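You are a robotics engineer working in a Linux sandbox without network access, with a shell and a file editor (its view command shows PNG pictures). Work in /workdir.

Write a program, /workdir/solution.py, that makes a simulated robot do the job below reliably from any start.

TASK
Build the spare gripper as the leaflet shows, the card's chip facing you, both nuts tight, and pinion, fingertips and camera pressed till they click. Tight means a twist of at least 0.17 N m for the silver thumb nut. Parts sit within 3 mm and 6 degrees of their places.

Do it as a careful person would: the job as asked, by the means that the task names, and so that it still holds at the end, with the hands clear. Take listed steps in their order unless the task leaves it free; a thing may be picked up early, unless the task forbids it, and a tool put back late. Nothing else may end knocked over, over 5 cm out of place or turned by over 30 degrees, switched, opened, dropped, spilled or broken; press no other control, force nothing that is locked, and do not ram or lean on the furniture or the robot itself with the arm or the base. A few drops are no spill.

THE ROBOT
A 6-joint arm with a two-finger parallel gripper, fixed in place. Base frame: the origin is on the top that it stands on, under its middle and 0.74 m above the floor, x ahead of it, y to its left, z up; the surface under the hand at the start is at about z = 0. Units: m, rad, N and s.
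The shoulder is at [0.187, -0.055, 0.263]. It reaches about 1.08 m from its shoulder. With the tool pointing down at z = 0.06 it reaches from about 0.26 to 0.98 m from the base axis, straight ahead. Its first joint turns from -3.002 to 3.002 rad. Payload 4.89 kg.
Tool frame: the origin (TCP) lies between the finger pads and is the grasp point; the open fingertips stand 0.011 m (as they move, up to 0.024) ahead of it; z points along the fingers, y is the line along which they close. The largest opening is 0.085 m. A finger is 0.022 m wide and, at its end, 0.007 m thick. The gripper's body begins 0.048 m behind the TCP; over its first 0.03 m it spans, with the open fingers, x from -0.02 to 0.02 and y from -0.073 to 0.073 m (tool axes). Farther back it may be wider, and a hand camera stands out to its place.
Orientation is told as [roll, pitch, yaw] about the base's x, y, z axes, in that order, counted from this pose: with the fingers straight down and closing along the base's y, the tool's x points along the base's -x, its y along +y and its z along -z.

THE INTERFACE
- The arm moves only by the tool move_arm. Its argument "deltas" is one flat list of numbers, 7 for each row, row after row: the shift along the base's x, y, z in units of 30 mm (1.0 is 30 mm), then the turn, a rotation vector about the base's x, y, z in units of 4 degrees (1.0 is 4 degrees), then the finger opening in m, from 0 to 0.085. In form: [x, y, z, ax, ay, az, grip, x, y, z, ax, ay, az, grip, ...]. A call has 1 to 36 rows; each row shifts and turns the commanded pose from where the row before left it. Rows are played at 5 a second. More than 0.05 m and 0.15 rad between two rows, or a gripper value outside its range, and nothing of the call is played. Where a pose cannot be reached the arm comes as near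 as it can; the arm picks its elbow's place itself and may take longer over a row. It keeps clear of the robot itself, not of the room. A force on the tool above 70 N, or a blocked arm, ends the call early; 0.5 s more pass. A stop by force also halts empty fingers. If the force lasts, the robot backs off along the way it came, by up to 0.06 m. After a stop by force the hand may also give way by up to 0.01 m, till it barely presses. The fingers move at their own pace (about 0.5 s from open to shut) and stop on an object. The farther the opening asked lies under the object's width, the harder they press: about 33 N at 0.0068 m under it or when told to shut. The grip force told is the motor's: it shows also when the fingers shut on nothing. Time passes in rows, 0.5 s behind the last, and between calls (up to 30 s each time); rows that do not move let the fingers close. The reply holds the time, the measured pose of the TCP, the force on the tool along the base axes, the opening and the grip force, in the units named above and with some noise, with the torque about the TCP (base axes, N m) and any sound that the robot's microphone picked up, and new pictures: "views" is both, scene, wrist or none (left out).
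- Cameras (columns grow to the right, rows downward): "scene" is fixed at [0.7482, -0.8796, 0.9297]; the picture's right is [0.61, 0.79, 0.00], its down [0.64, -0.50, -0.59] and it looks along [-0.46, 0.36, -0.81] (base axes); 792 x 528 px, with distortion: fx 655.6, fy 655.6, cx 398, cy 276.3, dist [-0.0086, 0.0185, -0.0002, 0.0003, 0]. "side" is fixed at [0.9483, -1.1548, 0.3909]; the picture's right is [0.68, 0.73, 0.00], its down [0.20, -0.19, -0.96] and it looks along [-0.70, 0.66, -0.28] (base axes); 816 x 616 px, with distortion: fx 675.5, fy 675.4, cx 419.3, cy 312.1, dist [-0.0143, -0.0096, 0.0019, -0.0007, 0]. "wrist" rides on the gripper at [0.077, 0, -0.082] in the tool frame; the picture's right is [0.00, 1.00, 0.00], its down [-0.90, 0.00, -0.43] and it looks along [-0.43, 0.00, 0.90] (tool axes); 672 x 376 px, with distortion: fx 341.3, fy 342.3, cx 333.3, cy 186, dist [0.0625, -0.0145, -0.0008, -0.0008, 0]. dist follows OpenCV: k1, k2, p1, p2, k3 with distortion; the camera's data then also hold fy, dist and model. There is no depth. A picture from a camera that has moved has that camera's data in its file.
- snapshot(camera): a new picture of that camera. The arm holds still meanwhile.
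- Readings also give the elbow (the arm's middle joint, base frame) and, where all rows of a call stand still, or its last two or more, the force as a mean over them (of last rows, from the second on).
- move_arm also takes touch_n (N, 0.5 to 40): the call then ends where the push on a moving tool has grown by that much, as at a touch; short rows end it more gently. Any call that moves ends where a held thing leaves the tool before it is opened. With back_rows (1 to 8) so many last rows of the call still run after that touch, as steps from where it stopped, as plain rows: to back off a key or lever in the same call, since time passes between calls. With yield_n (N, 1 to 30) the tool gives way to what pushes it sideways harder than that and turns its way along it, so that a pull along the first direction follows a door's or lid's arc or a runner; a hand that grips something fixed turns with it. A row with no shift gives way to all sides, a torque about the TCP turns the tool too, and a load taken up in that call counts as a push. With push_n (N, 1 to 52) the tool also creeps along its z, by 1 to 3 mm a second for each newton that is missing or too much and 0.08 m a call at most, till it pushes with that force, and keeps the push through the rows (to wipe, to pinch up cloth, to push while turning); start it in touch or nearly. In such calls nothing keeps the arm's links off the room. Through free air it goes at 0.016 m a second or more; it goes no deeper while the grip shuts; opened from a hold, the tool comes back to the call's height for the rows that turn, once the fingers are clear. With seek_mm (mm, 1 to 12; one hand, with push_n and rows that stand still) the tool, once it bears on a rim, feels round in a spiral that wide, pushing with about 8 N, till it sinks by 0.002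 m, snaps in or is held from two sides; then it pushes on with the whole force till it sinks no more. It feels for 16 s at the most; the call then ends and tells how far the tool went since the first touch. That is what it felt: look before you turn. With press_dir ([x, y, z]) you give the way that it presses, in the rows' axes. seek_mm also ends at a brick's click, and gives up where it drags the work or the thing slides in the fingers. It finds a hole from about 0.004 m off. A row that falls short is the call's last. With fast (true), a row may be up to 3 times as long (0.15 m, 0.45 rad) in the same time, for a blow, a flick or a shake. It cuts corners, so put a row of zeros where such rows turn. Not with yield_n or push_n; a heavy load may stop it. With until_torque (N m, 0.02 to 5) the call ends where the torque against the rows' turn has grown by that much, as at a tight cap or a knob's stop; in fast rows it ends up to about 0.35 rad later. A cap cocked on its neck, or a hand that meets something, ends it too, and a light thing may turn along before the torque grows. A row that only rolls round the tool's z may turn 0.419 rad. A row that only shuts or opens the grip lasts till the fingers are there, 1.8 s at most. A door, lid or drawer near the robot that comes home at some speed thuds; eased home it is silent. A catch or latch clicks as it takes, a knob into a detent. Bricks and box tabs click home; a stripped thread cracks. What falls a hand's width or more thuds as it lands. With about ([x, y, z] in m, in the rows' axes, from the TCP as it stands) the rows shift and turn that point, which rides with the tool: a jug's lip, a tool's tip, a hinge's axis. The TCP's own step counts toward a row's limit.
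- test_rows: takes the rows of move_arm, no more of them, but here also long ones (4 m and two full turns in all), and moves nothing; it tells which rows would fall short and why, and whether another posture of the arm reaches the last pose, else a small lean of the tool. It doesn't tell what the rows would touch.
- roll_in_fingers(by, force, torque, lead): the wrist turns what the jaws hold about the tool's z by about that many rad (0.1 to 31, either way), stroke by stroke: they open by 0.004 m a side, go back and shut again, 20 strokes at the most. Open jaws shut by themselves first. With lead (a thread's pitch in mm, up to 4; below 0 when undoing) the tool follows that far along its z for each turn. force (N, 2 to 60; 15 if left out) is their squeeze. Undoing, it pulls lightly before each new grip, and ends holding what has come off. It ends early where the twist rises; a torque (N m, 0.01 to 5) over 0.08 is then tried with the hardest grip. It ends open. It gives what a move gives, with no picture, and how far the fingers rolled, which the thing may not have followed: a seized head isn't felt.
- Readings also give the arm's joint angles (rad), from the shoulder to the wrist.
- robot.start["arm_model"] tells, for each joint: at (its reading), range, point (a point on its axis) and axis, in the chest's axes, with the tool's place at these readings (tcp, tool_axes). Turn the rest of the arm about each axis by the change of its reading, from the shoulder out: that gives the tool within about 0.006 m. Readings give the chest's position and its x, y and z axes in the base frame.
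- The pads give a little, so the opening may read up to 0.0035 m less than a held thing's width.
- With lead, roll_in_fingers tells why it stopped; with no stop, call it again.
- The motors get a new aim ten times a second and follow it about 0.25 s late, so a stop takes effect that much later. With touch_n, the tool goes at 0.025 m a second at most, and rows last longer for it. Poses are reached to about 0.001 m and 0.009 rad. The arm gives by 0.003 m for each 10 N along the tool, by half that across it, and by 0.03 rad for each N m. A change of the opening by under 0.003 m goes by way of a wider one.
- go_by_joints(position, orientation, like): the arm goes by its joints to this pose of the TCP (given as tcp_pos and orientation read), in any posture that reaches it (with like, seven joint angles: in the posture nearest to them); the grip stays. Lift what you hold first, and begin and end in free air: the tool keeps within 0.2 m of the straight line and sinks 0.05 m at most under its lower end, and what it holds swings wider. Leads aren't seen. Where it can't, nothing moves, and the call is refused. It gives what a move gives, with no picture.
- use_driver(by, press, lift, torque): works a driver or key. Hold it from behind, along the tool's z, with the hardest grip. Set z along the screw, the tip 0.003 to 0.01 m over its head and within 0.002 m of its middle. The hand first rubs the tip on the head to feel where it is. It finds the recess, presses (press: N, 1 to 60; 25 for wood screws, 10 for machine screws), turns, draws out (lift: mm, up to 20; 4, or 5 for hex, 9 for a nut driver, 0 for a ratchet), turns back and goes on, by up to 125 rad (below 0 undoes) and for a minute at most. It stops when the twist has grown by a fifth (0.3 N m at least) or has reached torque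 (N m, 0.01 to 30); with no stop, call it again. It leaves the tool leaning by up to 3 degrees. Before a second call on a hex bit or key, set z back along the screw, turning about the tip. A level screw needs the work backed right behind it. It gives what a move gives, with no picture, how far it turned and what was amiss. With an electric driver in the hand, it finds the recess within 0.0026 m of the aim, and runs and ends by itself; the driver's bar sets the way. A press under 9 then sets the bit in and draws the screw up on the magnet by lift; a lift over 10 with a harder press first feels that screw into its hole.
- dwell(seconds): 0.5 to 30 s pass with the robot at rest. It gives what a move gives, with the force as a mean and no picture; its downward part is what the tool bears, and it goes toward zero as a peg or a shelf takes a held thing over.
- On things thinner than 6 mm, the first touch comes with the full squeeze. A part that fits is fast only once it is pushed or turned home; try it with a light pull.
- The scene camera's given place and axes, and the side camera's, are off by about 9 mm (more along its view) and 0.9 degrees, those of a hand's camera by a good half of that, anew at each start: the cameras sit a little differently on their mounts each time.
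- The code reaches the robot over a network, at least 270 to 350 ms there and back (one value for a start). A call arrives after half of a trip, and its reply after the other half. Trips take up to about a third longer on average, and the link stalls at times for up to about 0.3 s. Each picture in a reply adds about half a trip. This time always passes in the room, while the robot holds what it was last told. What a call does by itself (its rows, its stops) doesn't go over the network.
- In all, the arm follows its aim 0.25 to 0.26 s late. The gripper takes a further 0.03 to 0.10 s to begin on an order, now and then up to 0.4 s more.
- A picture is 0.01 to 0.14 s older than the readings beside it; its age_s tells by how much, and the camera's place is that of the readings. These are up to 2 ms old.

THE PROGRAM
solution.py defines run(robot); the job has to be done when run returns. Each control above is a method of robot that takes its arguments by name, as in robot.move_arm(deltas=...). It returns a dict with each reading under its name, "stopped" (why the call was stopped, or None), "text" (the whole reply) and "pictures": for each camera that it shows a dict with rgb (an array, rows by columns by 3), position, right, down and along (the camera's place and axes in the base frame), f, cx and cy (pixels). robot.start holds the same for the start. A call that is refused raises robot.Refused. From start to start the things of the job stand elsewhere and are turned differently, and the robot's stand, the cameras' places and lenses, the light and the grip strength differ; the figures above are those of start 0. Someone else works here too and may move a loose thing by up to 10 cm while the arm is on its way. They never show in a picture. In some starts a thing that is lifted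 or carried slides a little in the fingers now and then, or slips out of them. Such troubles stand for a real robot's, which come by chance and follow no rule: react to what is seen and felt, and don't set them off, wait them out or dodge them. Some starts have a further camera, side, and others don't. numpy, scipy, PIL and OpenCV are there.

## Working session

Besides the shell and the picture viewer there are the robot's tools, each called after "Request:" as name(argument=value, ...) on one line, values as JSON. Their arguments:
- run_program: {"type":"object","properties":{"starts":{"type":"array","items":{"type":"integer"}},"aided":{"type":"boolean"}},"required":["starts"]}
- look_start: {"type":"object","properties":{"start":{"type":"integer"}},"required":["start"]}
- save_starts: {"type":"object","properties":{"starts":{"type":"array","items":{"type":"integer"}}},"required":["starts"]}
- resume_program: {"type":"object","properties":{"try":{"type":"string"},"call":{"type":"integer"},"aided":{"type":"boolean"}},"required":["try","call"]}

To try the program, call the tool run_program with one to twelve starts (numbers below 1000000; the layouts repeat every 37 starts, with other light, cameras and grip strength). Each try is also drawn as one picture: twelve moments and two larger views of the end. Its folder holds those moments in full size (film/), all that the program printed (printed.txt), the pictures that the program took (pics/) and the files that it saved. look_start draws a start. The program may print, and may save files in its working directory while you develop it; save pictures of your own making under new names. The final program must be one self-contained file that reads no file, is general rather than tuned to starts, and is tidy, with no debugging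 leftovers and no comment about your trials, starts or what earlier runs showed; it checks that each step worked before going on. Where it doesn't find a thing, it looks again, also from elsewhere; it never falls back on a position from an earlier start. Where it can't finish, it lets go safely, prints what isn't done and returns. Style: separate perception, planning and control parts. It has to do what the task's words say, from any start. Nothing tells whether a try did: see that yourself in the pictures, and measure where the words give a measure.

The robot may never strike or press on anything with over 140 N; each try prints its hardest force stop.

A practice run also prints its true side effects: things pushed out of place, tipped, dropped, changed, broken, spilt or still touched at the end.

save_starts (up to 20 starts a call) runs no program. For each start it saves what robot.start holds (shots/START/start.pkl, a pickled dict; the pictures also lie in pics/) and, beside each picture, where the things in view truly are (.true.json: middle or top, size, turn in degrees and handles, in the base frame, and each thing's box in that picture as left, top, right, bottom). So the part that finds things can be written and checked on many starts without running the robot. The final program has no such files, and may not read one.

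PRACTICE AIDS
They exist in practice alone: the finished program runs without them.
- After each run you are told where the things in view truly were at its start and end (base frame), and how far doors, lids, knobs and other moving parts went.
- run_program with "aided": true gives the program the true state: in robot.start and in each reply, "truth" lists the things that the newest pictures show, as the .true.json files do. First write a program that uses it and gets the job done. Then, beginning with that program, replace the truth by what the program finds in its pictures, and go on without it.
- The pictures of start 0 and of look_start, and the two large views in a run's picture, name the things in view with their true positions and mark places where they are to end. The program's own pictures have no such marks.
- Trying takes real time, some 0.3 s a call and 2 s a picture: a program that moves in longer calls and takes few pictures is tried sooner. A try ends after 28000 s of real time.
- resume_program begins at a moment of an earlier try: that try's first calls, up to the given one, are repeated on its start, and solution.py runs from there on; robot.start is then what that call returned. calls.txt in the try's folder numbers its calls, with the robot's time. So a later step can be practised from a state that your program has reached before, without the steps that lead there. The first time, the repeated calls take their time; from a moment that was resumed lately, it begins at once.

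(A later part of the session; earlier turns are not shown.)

```bash
cd /workdir && wc -l src/*.py && ls dev tmp | head -120
```

```text
   102 src/10_geometry.py
   155 src/20_shape.py
   207 src/30_kit.py
   617 src/40_perception.py
   573 src/50_planning.py
   198 src/60_arm.py
   200 src/65_lookout.py
   413 src/70_job.py
  2465 total
dev:
base.py
build.py
devtail.py
env.py
env2.py
ex1.py
ex2.py
ex3.py
ex4.py
ex5.py
ex6.py
ex7.py
ex8.py
ex_body.py
ex_bracket.py
ex_drag.py
ex_drop.py
ex_drop2.py
ex_drop3.py
ex_plan.py
ex_slip.py
fitdims.py
geo.py
mock0.py
mont.py
shape_dev.py
show.py
steps.py
sub.py
surveytest.py
undefined.py
util.py
view0.py

tmp:
a.png
a.py
a1.png
askew_sets.pkl
b.png
c.png
c1.py
c2.py
cal.py
cal9.pkl
col.py
d1.py
d2.py
d3.py
dev.pkl
e1.py
e2.py
e3.py
e4.py
e5.py
e6.py
e7.py
e8.py
g0.png
g1.png
g1.py
g2.png
g2.py
g3.png
g3.py
g4.py
g5.py
g6.py
h.py
h1.py
h2.py
h3.py
h4.py
h5.py
h6.py
h7.py
he0.npy
he1.npy
holds.pkl
house.pkl
i1.py
i2.py
i3.py
i4.py
i5.py
i6.py
i7.py
i8.py
i9.py
ims.pkl
j1.py
j2.py
k1.py
k10.py
k2.py
k3.py
k4.py
k5.py
k6.py
k7.py
k8.py
k9.py
l1.py
l1_0.pkl
l1_1.pkl
l2.py
l3.py
leaf.py
m.py
m1.py
m2.py
m3.py
m4.py
m5.py
m6.py
m7.py
mc.py
mc_0.log
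mc_0.pkl
```

```bash
cd /workdir && cat src/50_planning.py
```

```text
# ======================================================================================
# Planning: the leaflet's steps, and what is known of the bench
# ======================================================================================

@dataclass(eq=False)
class Step:
    name: str
    kind: Kind
    place: tuple  # x, y, z (mm) and yaw (degrees) in the housing's frame
    depth: float  # how far (mm) the part goes down its pin or into its socket
    fixing: str = "sits"
    reach: float = 1.0  # how near (mm) to the part's foot the fingertips may go there
    side: str = None  # the rack that the part slides with
    base: str = None  # the step whose part carries this one, and would come out with it if it jammed


STEPS = [
    Step("motor", MOTOR, (0, 0, 34, 0), 10, reach=11),
    Step("pinion", PINION, (0, 0, 63.5, 0), 7.5, "clicks", base="motor"),
    Step("left spacer", SPACER, (0, -30, 62, 0), 31),
    Step("right spacer", SPACER, (0, 30, 62, 0), 31),
    Step("back roller", ROLLER, (-32, -35, 62, 0), 10),
    Step("front roller", ROLLER, (32, 35, 62, 0), 10),
    Step("left end stop", STOP, (0, -87, 62, 0), 10),
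    Step("right end stop", STOP, (0, 87, 62, 0), 10),
    Step("left rack", RACK, (5.5, -9.7, 62, 90), 12, side="left"),
    Step("right rack", RACK, (-5.5, 9.7, 62, -90), 12, side="right"),
    Step("cover", COVER, (0, 0, 74, 90), 19),
    Step("left nut", NUT, (0, -30, 82, 0), 11, "screws", reach=4),
    Step("right nut", NUT, (0, 30, 82, 0), 11, "screws", reach=4),
    Step("bracket", BRACKET, (56.2, 0, 34, 90), 18),
    Step("card", CARD, (-54, 0, 34, 90), 15, reach=18),
    Step("left finger", FINGER, (0, -61.6, 77, 90), 16, side="left"),
    Step("right finger", FINGER, (0, 61.6, 77, -90), 16, side="right"),
    Step("left fingertip", TIP, (0, -54.65, 136, 90), 14, "clicks", side="left", base="left finger"),
    Step("right fingertip", TIP, (0, 54.65, 136, 90), 14, "clicks", side="right", base="right finger"),
    Step("camera", CAMERA, (56.2, 0, 97, 90), 10, "clicks", base="bracket"),
]
THREAD_LENGTH = 6 * MM  # a nut that is set on its stud stands this far above its seat
THREAD_PITCH_MM = 1.0
NUT_TORQUE = 0.25


@dataclass
class World:
    housing: Thing = None
    done: list = field(default_factory=list)  # the names of the finished steps
    slides: dict = field(default_factory=lambda: {"left": 0.0, "right": 0.0})  # each rack's way from its place
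    loose: list = field(default_factory=list)
    leaflets: list = field(default_factory=list)

    def goal(self, step):
        """The step's part in its place, with its rack as it stands now."""
        x, y, z = np.array(step.place[:3]) * MM
        local = upright(x, y + self.slides.get(step.side, 0.0), z, step.place[3] * DEG)
        return Thing(step.kind, self.housing.frame @ local)

    def mounted(self, side=None):
        return [self.goal(step) for step in STEPS if step.name in self.done and side in (None, step.side)]

    @property
    def scenery(self):
        return [Thing(BASE_PLATE, np.eye(4))] + self.leaflets

    @property
    def things(self):
        return ([self.housing] if self.housing else []) + self.mounted() + self.loose + self.scenery

    @property
    def ceiling(self):
        """A level well over all that stands on the bench, the leaflet aside."""
        return 0.02 + max([HOUSING.shape.high[2]] + [thing.corners[:, 2].max() for thing in self.mounted() + self.loose])

    def free_spot(self):
        """The roomiest place on the bench in front of the housing."""
        grid = itertools.product(np.arange(0.0, 0.17, 0.02), np.arange(-0.24, 0.25, 0.02), (0.01,))
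        spots = apply(self.housing.frame, list(grid))
        room = np.min([thing.distance(spots) for thing in self.things], axis=0)
        return spots[np.argmax(np.minimum(room, 0.09) - 0.1 * abs(norm(spots[:, :2]) - 0.62)), :2]


# ======================================================================================
# Planning: poses that keep hand and arm clear
# ======================================================================================

HEADROOM = 0.012  # how far the hand and its load keep from what they pass
CARRY_LEVEL = 0.035  # parts are carried low, so that they don't fall far if they slip


class ArmModel:
    """The arm's joints, from the model that the robot gives."""

    GIRTHS = (0.095, 0.07, 0.06)  # the room that the forearm and the two wrist links need round their middle lines
    REARMOST = -0.105  # the least x of those lines: the robot stands with its back to a wall

    def __init__(self, start):
        model = start["arm_model"]
        real = [i for i, axis in enumerate(model["axis"]) if any(axis)]
        self.rest = np.array(model["at"])[real]
        self.limits = np.array(model["range"])[real] + (0.1, -0.1)
        self.limits[2, 0] += 0.11  # the elbow stays bent
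        self.points = np.array(model["point"])[real] + start["chest position"]
        self.axes = unit(np.array(model["axis"])[real])
        self.tool = pose(np.add(model["tcp"], start["chest position"]))
        self.tool[:3, :3] = Rotation.from_matrix(np.array(model["tool_axes"]).T).as_matrix()

    def joints_at(self, angles):
        """Points on the joints' axes, those axes, and the tool's pose."""
        moved, points, axes = np.eye(4), [], []
        for point, axis, change in zip(self.points, self.axes, angles - self.rest):
            points.append(apply(moved, point))
            axes.append(moved[:3, :3] @ axis)
            turn = pose(turn=axis * change)
            moved = moved @ shifted(turn, point - apply(turn, point))
        return np.array(points), np.array(axes), moved @ self.tool

    def angles_for(self, tool):
        """The joint angles for a tool pose, in the posture of the start and whatever their limits; or None."""
        bearings = [np.arctan2(*(frame[:2, 3] - self.points[0, :2])[::-1]) for frame in (self.tool, tool)]
        angles = self.rest.copy()
        angles[0] += wrap(bearings[1] - bearings[0])
        angles[-1] += wrap(bearings[1] - bearings[0] - yaw_of(tool) + yaw_of(self.tool))
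        for _ in range(20):
            points, axes, reached = self.joints_at(angles)
            error = np.r_[tool[:3, 3] - reached[:3, 3], turn_between(reached, tool)]
            if norm(error) < 1e-3:
                return np.r_[angles[:-1], wrap(angles[-1])]
            step = np.linalg.lstsq(np.c_[np.cross(axes, reached[:3, 3] - points), axes].T, error, rcond=None)[0]
            angles += step / max(1.0, abs(step).max() / 0.4)
        return None

    def solve(self, tool, things=()):
        """The joint angles for a tool pose. None if it is out of reach, or the arm would be too near the things."""
        angles = self.angles_for(tool)
        if angles is None or ((angles < self.limits[:, 0]) | (angles > self.limits[:, 1])).any():
            return None
        joints = self.joints_at(angles)[0][2:]
        spine = np.vstack([np.linspace(start, end, 20) for start, end in zip(joints, joints[1:])])
        girths = np.repeat(self.GIRTHS, 20)
        for thing in things:
            shape = thing.kind.shape
            if norm(spine - thing.middle).min() < shape.radius + girths.max():
                gaps = cdist(spine, apply(thing.frame, shape.surface_points)).min(1) - girths
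                if gaps.min() < 0 or thing.distance(spine).min() < girths.min():
                    return None
        return angles if spine[:, 2].min() > girths.min() and spine[:, 0].min() > self.REARMOST else None

    def spin(self, start, end):
        """The turn about the vertical that takes the hand from one pose to another within the wrist's range."""
        direct = wrap(yaw_of(end) - yaw_of(start))
        before, after = self.angles_for(start), self.angles_for(end)
        if before is None or after is None or abs(direct) + norm(end[:2, 3] - start[:2, 3]) < 0.05:
            return direct
        change = after - before
        return direct + 2 * np.pi * round((change[0] - change[-1] - direct) / (2 * np.pi))


def hand_at(tool, opening):
    return [Thing(jaws_at(round(opening / MM)), tool), Thing(PALM, tool)]


def lowest(things):
    return min(thing.corners[:, 2].min() for thing in things)


def room_between(movers, things, enough):
    """The smallest gap between two groups of things, as far as it is under what is enough."""
    least = enough
    for pair in itertools.product(movers, things):
        if norm(pair[0].middle - pair[1].middle) > pair[0].kind.shape.radius + pair[1].kind.shape.radius + least:
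            continue
        for one, other in (pair, pair[::-1]):
            shape = other.kind.shape
            points = apply(inverse(other.frame) @ one.frame, one.kind.shape.surface_points)
            near = ((points > shape.low - least) & (points < shape.high + least)).all(1)
            if near.any():
                least = min(least, float(shape.distance(points[near]).min()))
    return least


def lift_over(movers, things, margin):
    """How far one group of things must rise till nothing of another is over it, or within the margin of it."""
    lift = 0.0
    for mover, thing in itertools.product(movers, things):
        if norm((mover.middle - thing.middle)[:2]) < mover.kind.shape.radius + thing.kind.shape.radius + margin:
            for one, other, up in ((mover, thing, 1), (thing, mover, -1)):
                points = apply(inverse(other.frame) @ one.frame, one.kind.shape.sparse_points)
                lift = max(lift, other.kind.shape.way_out(points, up * other.frame[2, :3], margin))
    return lift


def overhead(tool, movers, level, things=()):
    """The pose above the tool's at which the movers that ride with it are over a level, and well over the things."""
    return raised(tool, max(level - lowest(movers), lift_over(movers, things, HEADROOM)))


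def blend(start, end, share, spin=0.0):
    """A pose on the straight way between two, turning by spin about the vertical."""
    rest = turn_between(start, upright(0, 0, 0, -spin) @ end)
    frame = upright(0, 0, 0, share * spin) @ pose(turn=share * rest) @ start
    frame[:3, 3] = start[:3, 3] + share * (end[:3, 3] - start[:3, 3])
    return frame


def course(stops, longest, softly=True):
    """The poses of a move through the stops, with short steps at its ends."""
    marks = np.cumsum([0] + [max(norm(end[:3, 3] - start[:3, 3]), 0.3 * norm(turn_between(start, end)), 1e-7)
                             for start, end in zip(stops, stops[1:])])
    poses, done = [], 0.0
    while done < marks[-1]:
        done += min(longest, 0.35 * done + 1.5 * MM, 0.5 * (marks[-1] - done) + (0.4 if softly else 4) * MM)
        place = np.interp(done, marks, np.arange(len(marks)))
        leg = min(int(place), len(stops) - 2)
        poses.append(blend(stops[leg], stops[leg + 1], place - leg))
    return poses


def crossing(model, world, start, end, above):
    """The poses by which the hand goes from over one pose to over another. above(tool) tells how high it must be."""
    spin = model.spin(start, end)
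    turn = abs(spin) + norm(turn_between(start, upright(0, 0, 0, -spin) @ end))
    shares = np.linspace(0, 1, 2 + int((norm(end[:2, 3] - start[:2, 3]) + 0.1 * turn) / HEADROOM))
    tools = [above(shifted(tool, (0, 0, -tool[2, 3]))) for share in shares for tool in [blend(start, end, share, spin)]]
    for i, tool in enumerate(tools):
        higher = (raised(tool, lift) for lift in np.arange(0, 0.2, 0.02))
        tools[i] = next((other for other in higher if model.solve(other, world.scenery) is not None), tool)
    needed = np.array([tool[2, 3] for tool in tools])
    needed[[0, -1]] = np.maximum(needed[[0, -1]], (start[2, 3], end[2, 3]))
    heights = (needed - 1.5 * HEADROOM * abs(np.subtract.outer(range(len(tools)), range(len(tools))))).max(1)
    heights = np.minimum(np.maximum.accumulate(heights), np.maximum.accumulate(heights[::-1])[::-1])
    return [raised(tool, height - tool[2, 3]) for tool, height in zip(tools, heights)]


def viewpoints(model, mount, target, distance, angles, things):
    """Free tool poses, with the given yaws and leans, at which the wrist camera looks at a point."""
    for yaw, lean in angles:
        tool = tool_pose((0, 0, 0), yaw, lean)
        for further in (0.0, 0.04, 0.08):
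            placed = shifted(tool, target - apply(tool @ mount, (0, 0, distance + further)))
            hand = hand_at(placed, WIDE_OPEN)
            if lowest(hand) > 0.03 and room_between(hand, things, 0.02) > 0.015:
                if model.solve(placed, things) is not None:
                    yield placed
                    break


# ======================================================================================
# Planning: grips, and ways to take a part from where it lies to where it should be
# ======================================================================================

WIDE_OPEN = 0.085
PAD_HALF_WIDTH = 11 * MM
PAD_ENGAGED = 19 * MM  # no more of the pads' length is used
MOST_LEAN = 61 * DEG
SET_DOWN_DROP = 6 * MM  # a part that is turned over may be let go this far above the bench
DRAG = 0.04  # how far a part that can't be gripped is drawn along the bench
PUT_GAP = 2.5 * MM  # how far each finger opens to let go


@dataclass
class Standard:
    """What is asked of a grip, and how closely it is looked for."""
    hold: float  # how far within the pads' rims the part must be
    gaps: tuple  # how far each open finger may stand from the part
    shortfalls: tuple  # how much (mm) less deep than possible the fingers may go
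    choices: int  # how many grips from each direction are weighed


FIRM = Standard(3 * MM, (6 * MM, 3.5 * MM), (0, 3.5, 8), 10)
BARE = replace(FIRM, hold=0.7 * MM)
CRAMPED = Standard(1.2 * MM, (4 * MM, 2 * MM), tuple(np.arange(0, 17, 1.5)), 60)


@dataclass(eq=False)
class Grip:
    kind: Kind
    width: float
    tool: np.ndarray  # in the part's frame
    contact: np.ndarray  # the middle of what the pads touch, in the part's frame
    merit: float = 0.0

    def part_at(self, tool):
        return Thing(self.kind, tool @ inverse(self.tool))

    def pivot_at(self, tool):
        """The contact, with the tool's axes."""
        return tool @ pose(apply(inverse(self.tool), self.contact))

    def as_seen(self, tool, part):
        """The grip with the part seen so: the pads leave it free only to slide and swing in their plane."""
        planned, seen = inverse(self.tool), inverse(tool) @ part.frame
        frame = pose(turn=turn_between(planned, seen) * (0, 1, 0)) @ planned
        frame = shifted(frame, (apply(seen, self.contact) - apply(frame, self.contact)) * (1, 0, 1))
        return replace(self, tool=inverse(frame))

    def turned_round(self):
        half = upright(0, 0, 0, np.pi)
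        return replace(self, tool=half @ self.tool, contact=apply(half, self.contact))


@dataclass(eq=False)
class Pinch:
    """Two opposite sides of a part that the pads can hold (in mm and degrees)."""
    kind: Kind
    width: float
    breadth: float  # 0 for a round side
    heights: tuple
    yaw: float = 0  # the pads close along the part's y, turned by this
    middle: tuple = (0, 0)
    on_a_shoulder: bool = False  # the part is wider below these sides
    merit: float = 0.0
    roll: float = 0  # the sides are then turned by this about their middle

    @cached_property
    def axes(self):
        return upright(0, 0, 0, self.yaw * DEG) @ pose(turn=(self.roll * DEG, 0, 0))

    @cached_property
    def patch(self):
        """Points midway between the two sides."""
        across = np.linspace(-0.5, 0.5, 1 + 2 * round(self.breadth / 2)) * self.breadth
        grid = itertools.product(across, (0,), np.linspace(-0.5, 0.5, 24) * np.ptp(self.heights))
        return (apply(self.axes, list(grid)) + (*self.middle, np.mean(self.heights))) * MM

    def attitudes(self):
        """The tool's axes, in the part's frame, for pads that come from all round."""
        flips = (0, 180) if self.kind.period > np.pi or self.roll else (0,)
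        leans = range(-70, 71, 10) if self.on_a_shoulder else range(-180, 180, 10)
        return [self.axes @ tool_pose((0, 0, 0), flip * DEG, lean * DEG) for flip in flips for lean in leans]

    def grips(self, attitude, floors, standard):
        """Grips with these axes whose fingertips stay above the floors (planes in the part's frame)."""
        axes, middle, width = attitude[:3, :3], self.patch.mean(0), self.width * MM
        across, _, along = ((self.patch - middle) @ axes).T
        floors = np.array(floors + [(0, 0, 1, -(self.heights[0] + 1) * MM)] * self.on_a_shoulder)
        rim = np.array(list(itertools.product((-PAD_HALF_WIDTH, PAD_HALF_WIDTH), (-1, 1), (0,))))
        rim[:, 1] *= width / 2 + 10 * MM
        for aside in np.array([0, -3, 3, -6, 6, -10, 10, -15, 15]) * MM:
            inside = PAD_HALF_WIDTH - abs(across - aside)
            if inside.max() < standard.hold:
                continue
            heights = (middle + (rim + (aside, 0, 0)) @ axes.T) @ floors[:, :3].T + floors[:, 3]
            deepest = min(along[inside > 0].min() + PAD_ENGAGED, (heights / -(floors[:, :3] @ axes[:, 2])).min())
            for tip in deepest - np.array(standard.shortfalls) * MM:
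                holds = np.minimum(inside, tip - along)
                if holds.max() >= standard.hold:
                    tool = shifted(attitude, middle + axes @ (aside, 0, tip - fingertip_lead(width)))
                    merit = self.merit + (holds.max() - 0.3 * abs(aside) - 0.4 * (deepest - tip)) / (10 * MM)
                    yield Grip(self.kind, width, tool, self.patch[holds > 0].mean(0), merit)


def endwise(kind, height, length, span, middle=(0, 0)):
    """A pinch on the foot and the top of a part that has fallen over."""
    return Pinch(kind, height, length, ((height - span) / 2, (height + span) / 2), 0, middle, merit=-1.0, roll=90)


PINCHES = [
    Pinch(MOTOR, 24.6, 0, (0, 27.5)),
    Pinch(PINION, 23.9, 0, (0, 8.9)),
    Pinch(SPACER, 13.7, 0, (0, 11.4)),
    Pinch(ROLLER, 15.6, 0, (0, 8.3)),
    Pinch(STOP, 13.85, 0, (0, 13.2)),
    Pinch(RACK, 11.6, 11.3, (14.6, 30.6), 90, (-56.9, 5.5), on_a_shoulder=True),
    Pinch(RACK, 34.4, 19.85, (0, 14.6), 0, (-57, -0.2), merit=-0.4),
    Pinch(RACK, 9.65, 30, (0, 9.6), 0, (-8, -12.6), merit=-0.6),
    Pinch(COVER, 55.7, 60, (0, 7.7)),
    Pinch(NUT, 23.9, 0, (6.6, 16.8)),
    Pinch(BRACKET, 17, 27.5, (59.2, 63.4)),
    Pinch(BRACKET, 27.5, 17, (59.2, 63.4), 90, merit=-0.3),
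    Pinch(BRACKET, 7.8, 19.7, (25, 58), merit=-1.2),
    Pinch(BRACKET, 19.7, 7.8, (25, 58), 90, merit=-1.2),
    Pinch(CARD, 35.8, 1.6, (0, 45.7), 90),
    Pinch(FINGER, 19.5, 16, (35, 59.35), 0, (5, 0)),
    Pinch(FINGER, 7.6, 13.4, (59.35, 72.6), 90, (6.95, 0), on_a_shoulder=True, merit=-0.1),
    Pinch(TIP, 15.7, 21.9, (0, 23.15), 90),
    Pinch(TIP, 21.9, 15.7, (0, 23.15), merit=-0.1),
    Pinch(CAMERA, 23.4, 40.3, (0, 27)),
    Pinch(CAMERA, 41.6, 23.4, (10.6, 27), 90, merit=-0.3),
    Pinch(FINGER, 19.9, 19.5, (0, 17), 90, (-5, 0), merit=-1.0),
    Pinch(RACK, 19.85, 24, (0, 14.6), 90, (-57, 5), merit=-1.0),
    endwise(MOTOR, 36.3, 3, 3),
    endwise(PINION, 8.9, 16, 16),
    endwise(SPACER, 11.4, 10, 10),
    endwise(ROLLER, 8.3, 11, 11),
    endwise(STOP, 13.2, 10, 10),
    endwise(RACK, 9.6, 50, 9.65, (-15, -12.6)),
    endwise(NUT, 16.8, 10, 10),
    endwise(BRACKET, 72.6, 15.4, 7.8),
    endwise(CARD, 45.7, 30, 1.6),
    endwise(TIP, 23.15, 15.7, 21.9),
    endwise(CAMERA, 29, 31.8, 12),
]


def symmetries(kind, round_step=15 * DEG):
    """The turns that leave a thing as it was."""
    turns = [upright(0, 0, 0, yaw) for yaw in np.arange(0, 2 * np.pi - 0.01, kind.period or round_step)]
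    over = pose((0, 0, kind.shape.high[2]), (np.pi, 0, 0))
    return turns + [turn @ over for turn in turns if kind.reversible]


@dataclass(eq=False)
class Site:
    """Where a part lies or is to be put: the poses that count as the same, and how low the fingertips may go."""
    part: Thing
    frames: np.ndarray
    floor: float
    step: Step = None  # the step whose place this is

    def frames_for(self, attitude):
        """The poses at which a tool with these axes in the part's frame closes level, and comes from highest above."""
        tools = self.frames @ attitude
        rolls = np.where(-tools[:, 2, 2] > np.cos(MOST_LEAN), abs(tools[:, 2, 1]), 1.0)
        downs = np.where(rolls < min(rolls.min() + 0.02, 0.45), -tools[:, 2, 2], 0.0)
        return list(self.frames[downs > max(0.1, downs.max() - 0.05)])

    def floor_in(self, frame):
        return frame[2] - (0, 0, 0, self.floor)


def site_of(part, round_step):
    thickness = np.ptp(part.corners[:, 2])
    floor = max(0.0, lowest([part])) + min(MM, 0.2 * thickness - MM)
    return Site(part, part.frame @ np.array(symmetries(part.kind, round_step)), floor)


def targets(world, step):
    """Where a part for the step may be put: its place, else a free spot, as nearly upright as can be."""
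    kind, goal = step.kind, world.goal(step)
    yield Site(goal, goal.frame @ np.array(symmetries(kind)), goal.frame[2, 3] + step.reach * MM, step)
    for rest in sorted(kind.rests, key=slant_of)[0 if kind.stands else 1:]:
        centred = shifted(rest, (0, 0, SET_DOWN_DROP) - apply(rest, kind.shape.middle) * (1, 1, 0))
        spot = world.free_spot()
        frames = np.array([upright(*spot, 0, yaw) @ centred @ turn
                           for yaw in np.arange(0, 360, 30) * DEG for turn in symmetries(kind, np.pi)])
        yield Site(Thing(kind, frames[0]), frames, 2 * MM)


@dataclass(eq=False)
class Stance:
    """The hand at a part, before it closes or after it has opened."""
    site: Site
    part: Thing
    grip: Grip
    opening: float
    merit: float

    @property
    def tool(self):
        return self.part.frame @ self.grip.tool


BEST_STANCE = 0.5


def reachable(model, world, site, grip):
    """The site's poses at which the arm can come down with this grip, each with a merit for the wrist's slack."""
    things, ceiling = world.things, world.ceiling
    for frame in site.frames_for(grip.tool):
        tool = frame @ grip.tool
        angles = model.solve(tool, things)
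        high = overhead(tool, hand_at(tool, grip.width), ceiling)
        if angles is not None and model.solve(high, world.scenery) is not None:
            yield frame, -0.02 * angles[-1] ** 2


def stances(world, site, frames, grip, gaps):
    """The ways to put the hand round the part at these poses without touching anything, the best first."""
    others = site.part.apart_from(world.things)
    enough = gaps[0] + 2 * MM
    found = []
    for (frame, slack), gap in itertools.product(frames, gaps):
        tool, opening = frame @ grip.tool, grip.width + 2 * gap
        jaws, palm = hand_at(tool, opening)
        if lowest([jaws]) < -MM or lowest([palm]) < 5 * MM:
            continue
        room = room_between([jaws, palm], others, min(enough, gap + 2 * MM))
        part = site.part.at(frame)
        if room > 0.3 * MM and lift_over([jaws, palm], others + [part], 0.0) == 0:
            found.append(Stance(site, part, grip, opening, BEST_STANCE * np.sqrt(room / enough) + slack))
    return sorted(found, key=lambda stance: -stance.merit)


def best_first(entries):
    """Yields results by merit. An entry is (merit, result), or (highest merit, function giving more entries)."""
    queue, order = [], itertools.count()
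    while True:
        for merit, item in entries:
            heapq.heappush(queue, (-merit, next(order), item))
        if not queue:
            return
        item = heapq.heappop(queue)[2]
        entries = item() if callable(item) else ()
        if not callable(item):
            yield item


def transfers(model, world, parts, target, standard):
    """Stances for picking up one of the parts so that it can be put at the target, the best first."""
    def with_grip(source, picks, puts, grip, merit):
        if room_between(hand_at(grip.tool, grip.width + 3 * MM), [Thing(grip.kind, np.eye(4))], MM) < 0.3 * MM:
            return []
        picks = stances(world, source, picks, grip, standard.gaps)[:4]
        puts = stances(world, target, puts, grip, (PUT_GAP,))[:1] if picks else []
        return [(merit + put.merit + pick.merit, pick) for put in puts for pick in picks]

    def with_attitude(source, grips, cost):
        picks = list(reachable(model, world, source, grips[0]))
        puts = list(reachable(model, world, target, grips[0])) if picks else []
        if not puts:
            return []
        best = 2 * BEST_STANCE + sum(max(slack for _, slack in frames) for frames in (picks, puts))
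        return [(grip.merit - cost + best, partial(with_grip, source, picks, puts, grip, grip.merit - cost))
                for grip in grips[:standard.choices]]

    entries = []
    for part, pinch in itertools.product(parts, [pinch for pinch in PINCHES if pinch.kind is target.part.kind]):
        source = site_of(part, np.pi if pinch.roll else 15 * DEG)
        for attitude in pinch.attitudes():
            ends = [(site, frame) for site in (source, target) for frame in site.frames_for(attitude)[:1]]
            floors = [site.floor_in(frame) for site, frame in ends]
            grips = list(pinch.grips(attitude, floors, standard)) if len(ends) == 2 else []
            if grips:
                grips.sort(key=lambda grip: -grip.merit)
                leans = np.array([lean_of(frame @ attitude) for _, frame in ends])
                cost = (leans + leans ** 2).sum()
                entries.append((grips[0].merit - cost + 2 * BEST_STANCE, partial(with_attitude, source, grips, cost)))
    return best_first(entries)


def picks_for(model, world, step):
    """Stances for picking up a part for the step: straight for its place if that can be, else for a free spot."""
    parts = [thing for thing in world.loose if thing.kind is step.kind]
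    for standard in (FIRM, BARE, CRAMPED) if step.kind.stands else (BARE, CRAMPED):
        for target in targets(world, step):
            yield from transfers(model, world, parts, target, standard)


def puts_for(model, world, sites, grip):
    """Stances for putting a held part down at the first of the sites that allows it."""
    for site in sites:
        yield from stances(world, site, list(reachable(model, world, site, grip)), grip, (PUT_GAP,))[:4]


@dataclass
class Drag:
    """The shut fingers touch a part from above, and draw it along."""
    part: Thing
    tool: np.ndarray
    shift: np.ndarray


def drags(model, world, part):
    """Ways to draw a part into the open, the best first."""
    others, centre = part.apart_from(world.things), apply(part.frame, part.kind.shape.centre)
    outward = unit(np.r_[world.free_spot() - centre[:2], 0])
    rated = []
    for way in (upright(0, 0, 0, yaw)[:3, 0] for yaw in np.arange(0, 360, 30) * DEG):
        rooms = [room_between([part.at(shifted(part.frame, share * DRAG * way))], others, 0.02)
                 for share in (0, 0.15, 0.3, 0.6, 1)]
        if min(rooms) > min(0.0, rooms[0]) - MM:
            rated.append((rooms[-1] + 0.01 * way @ outward, way))
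    attitudes = [tool_pose((0, 0, 0), yaw * DEG, lean * DEG) for lean in (0, -20, 20, -40, 40, -58, 58)
                 for yaw in range(0, 360, 30)]
    for _, way in sorted(rated, key=lambda entry: -entry[0])[:4]:
        for attitude, share in itertools.product(attitudes, (0, 0.6)):
            aim = centre + share * ((part.corners - centre) @ way).max() * way
            tool = shifted(attitude, aim - apply(attitude, (0, 0, fingertip_lead(0.0))))
            tool = raised(tool, lift_over(hand_at(tool, 0.0), [part], 0.0))
            ends = [tool, shifted(tool, DRAG * way)]
            if all(model.solve(end, others) is not None and lift_over(hand_at(end, 0.0), others, 2 * MM) == 0
                   for end in ends):
                yield Drag(part, tool, DRAG * way)
```

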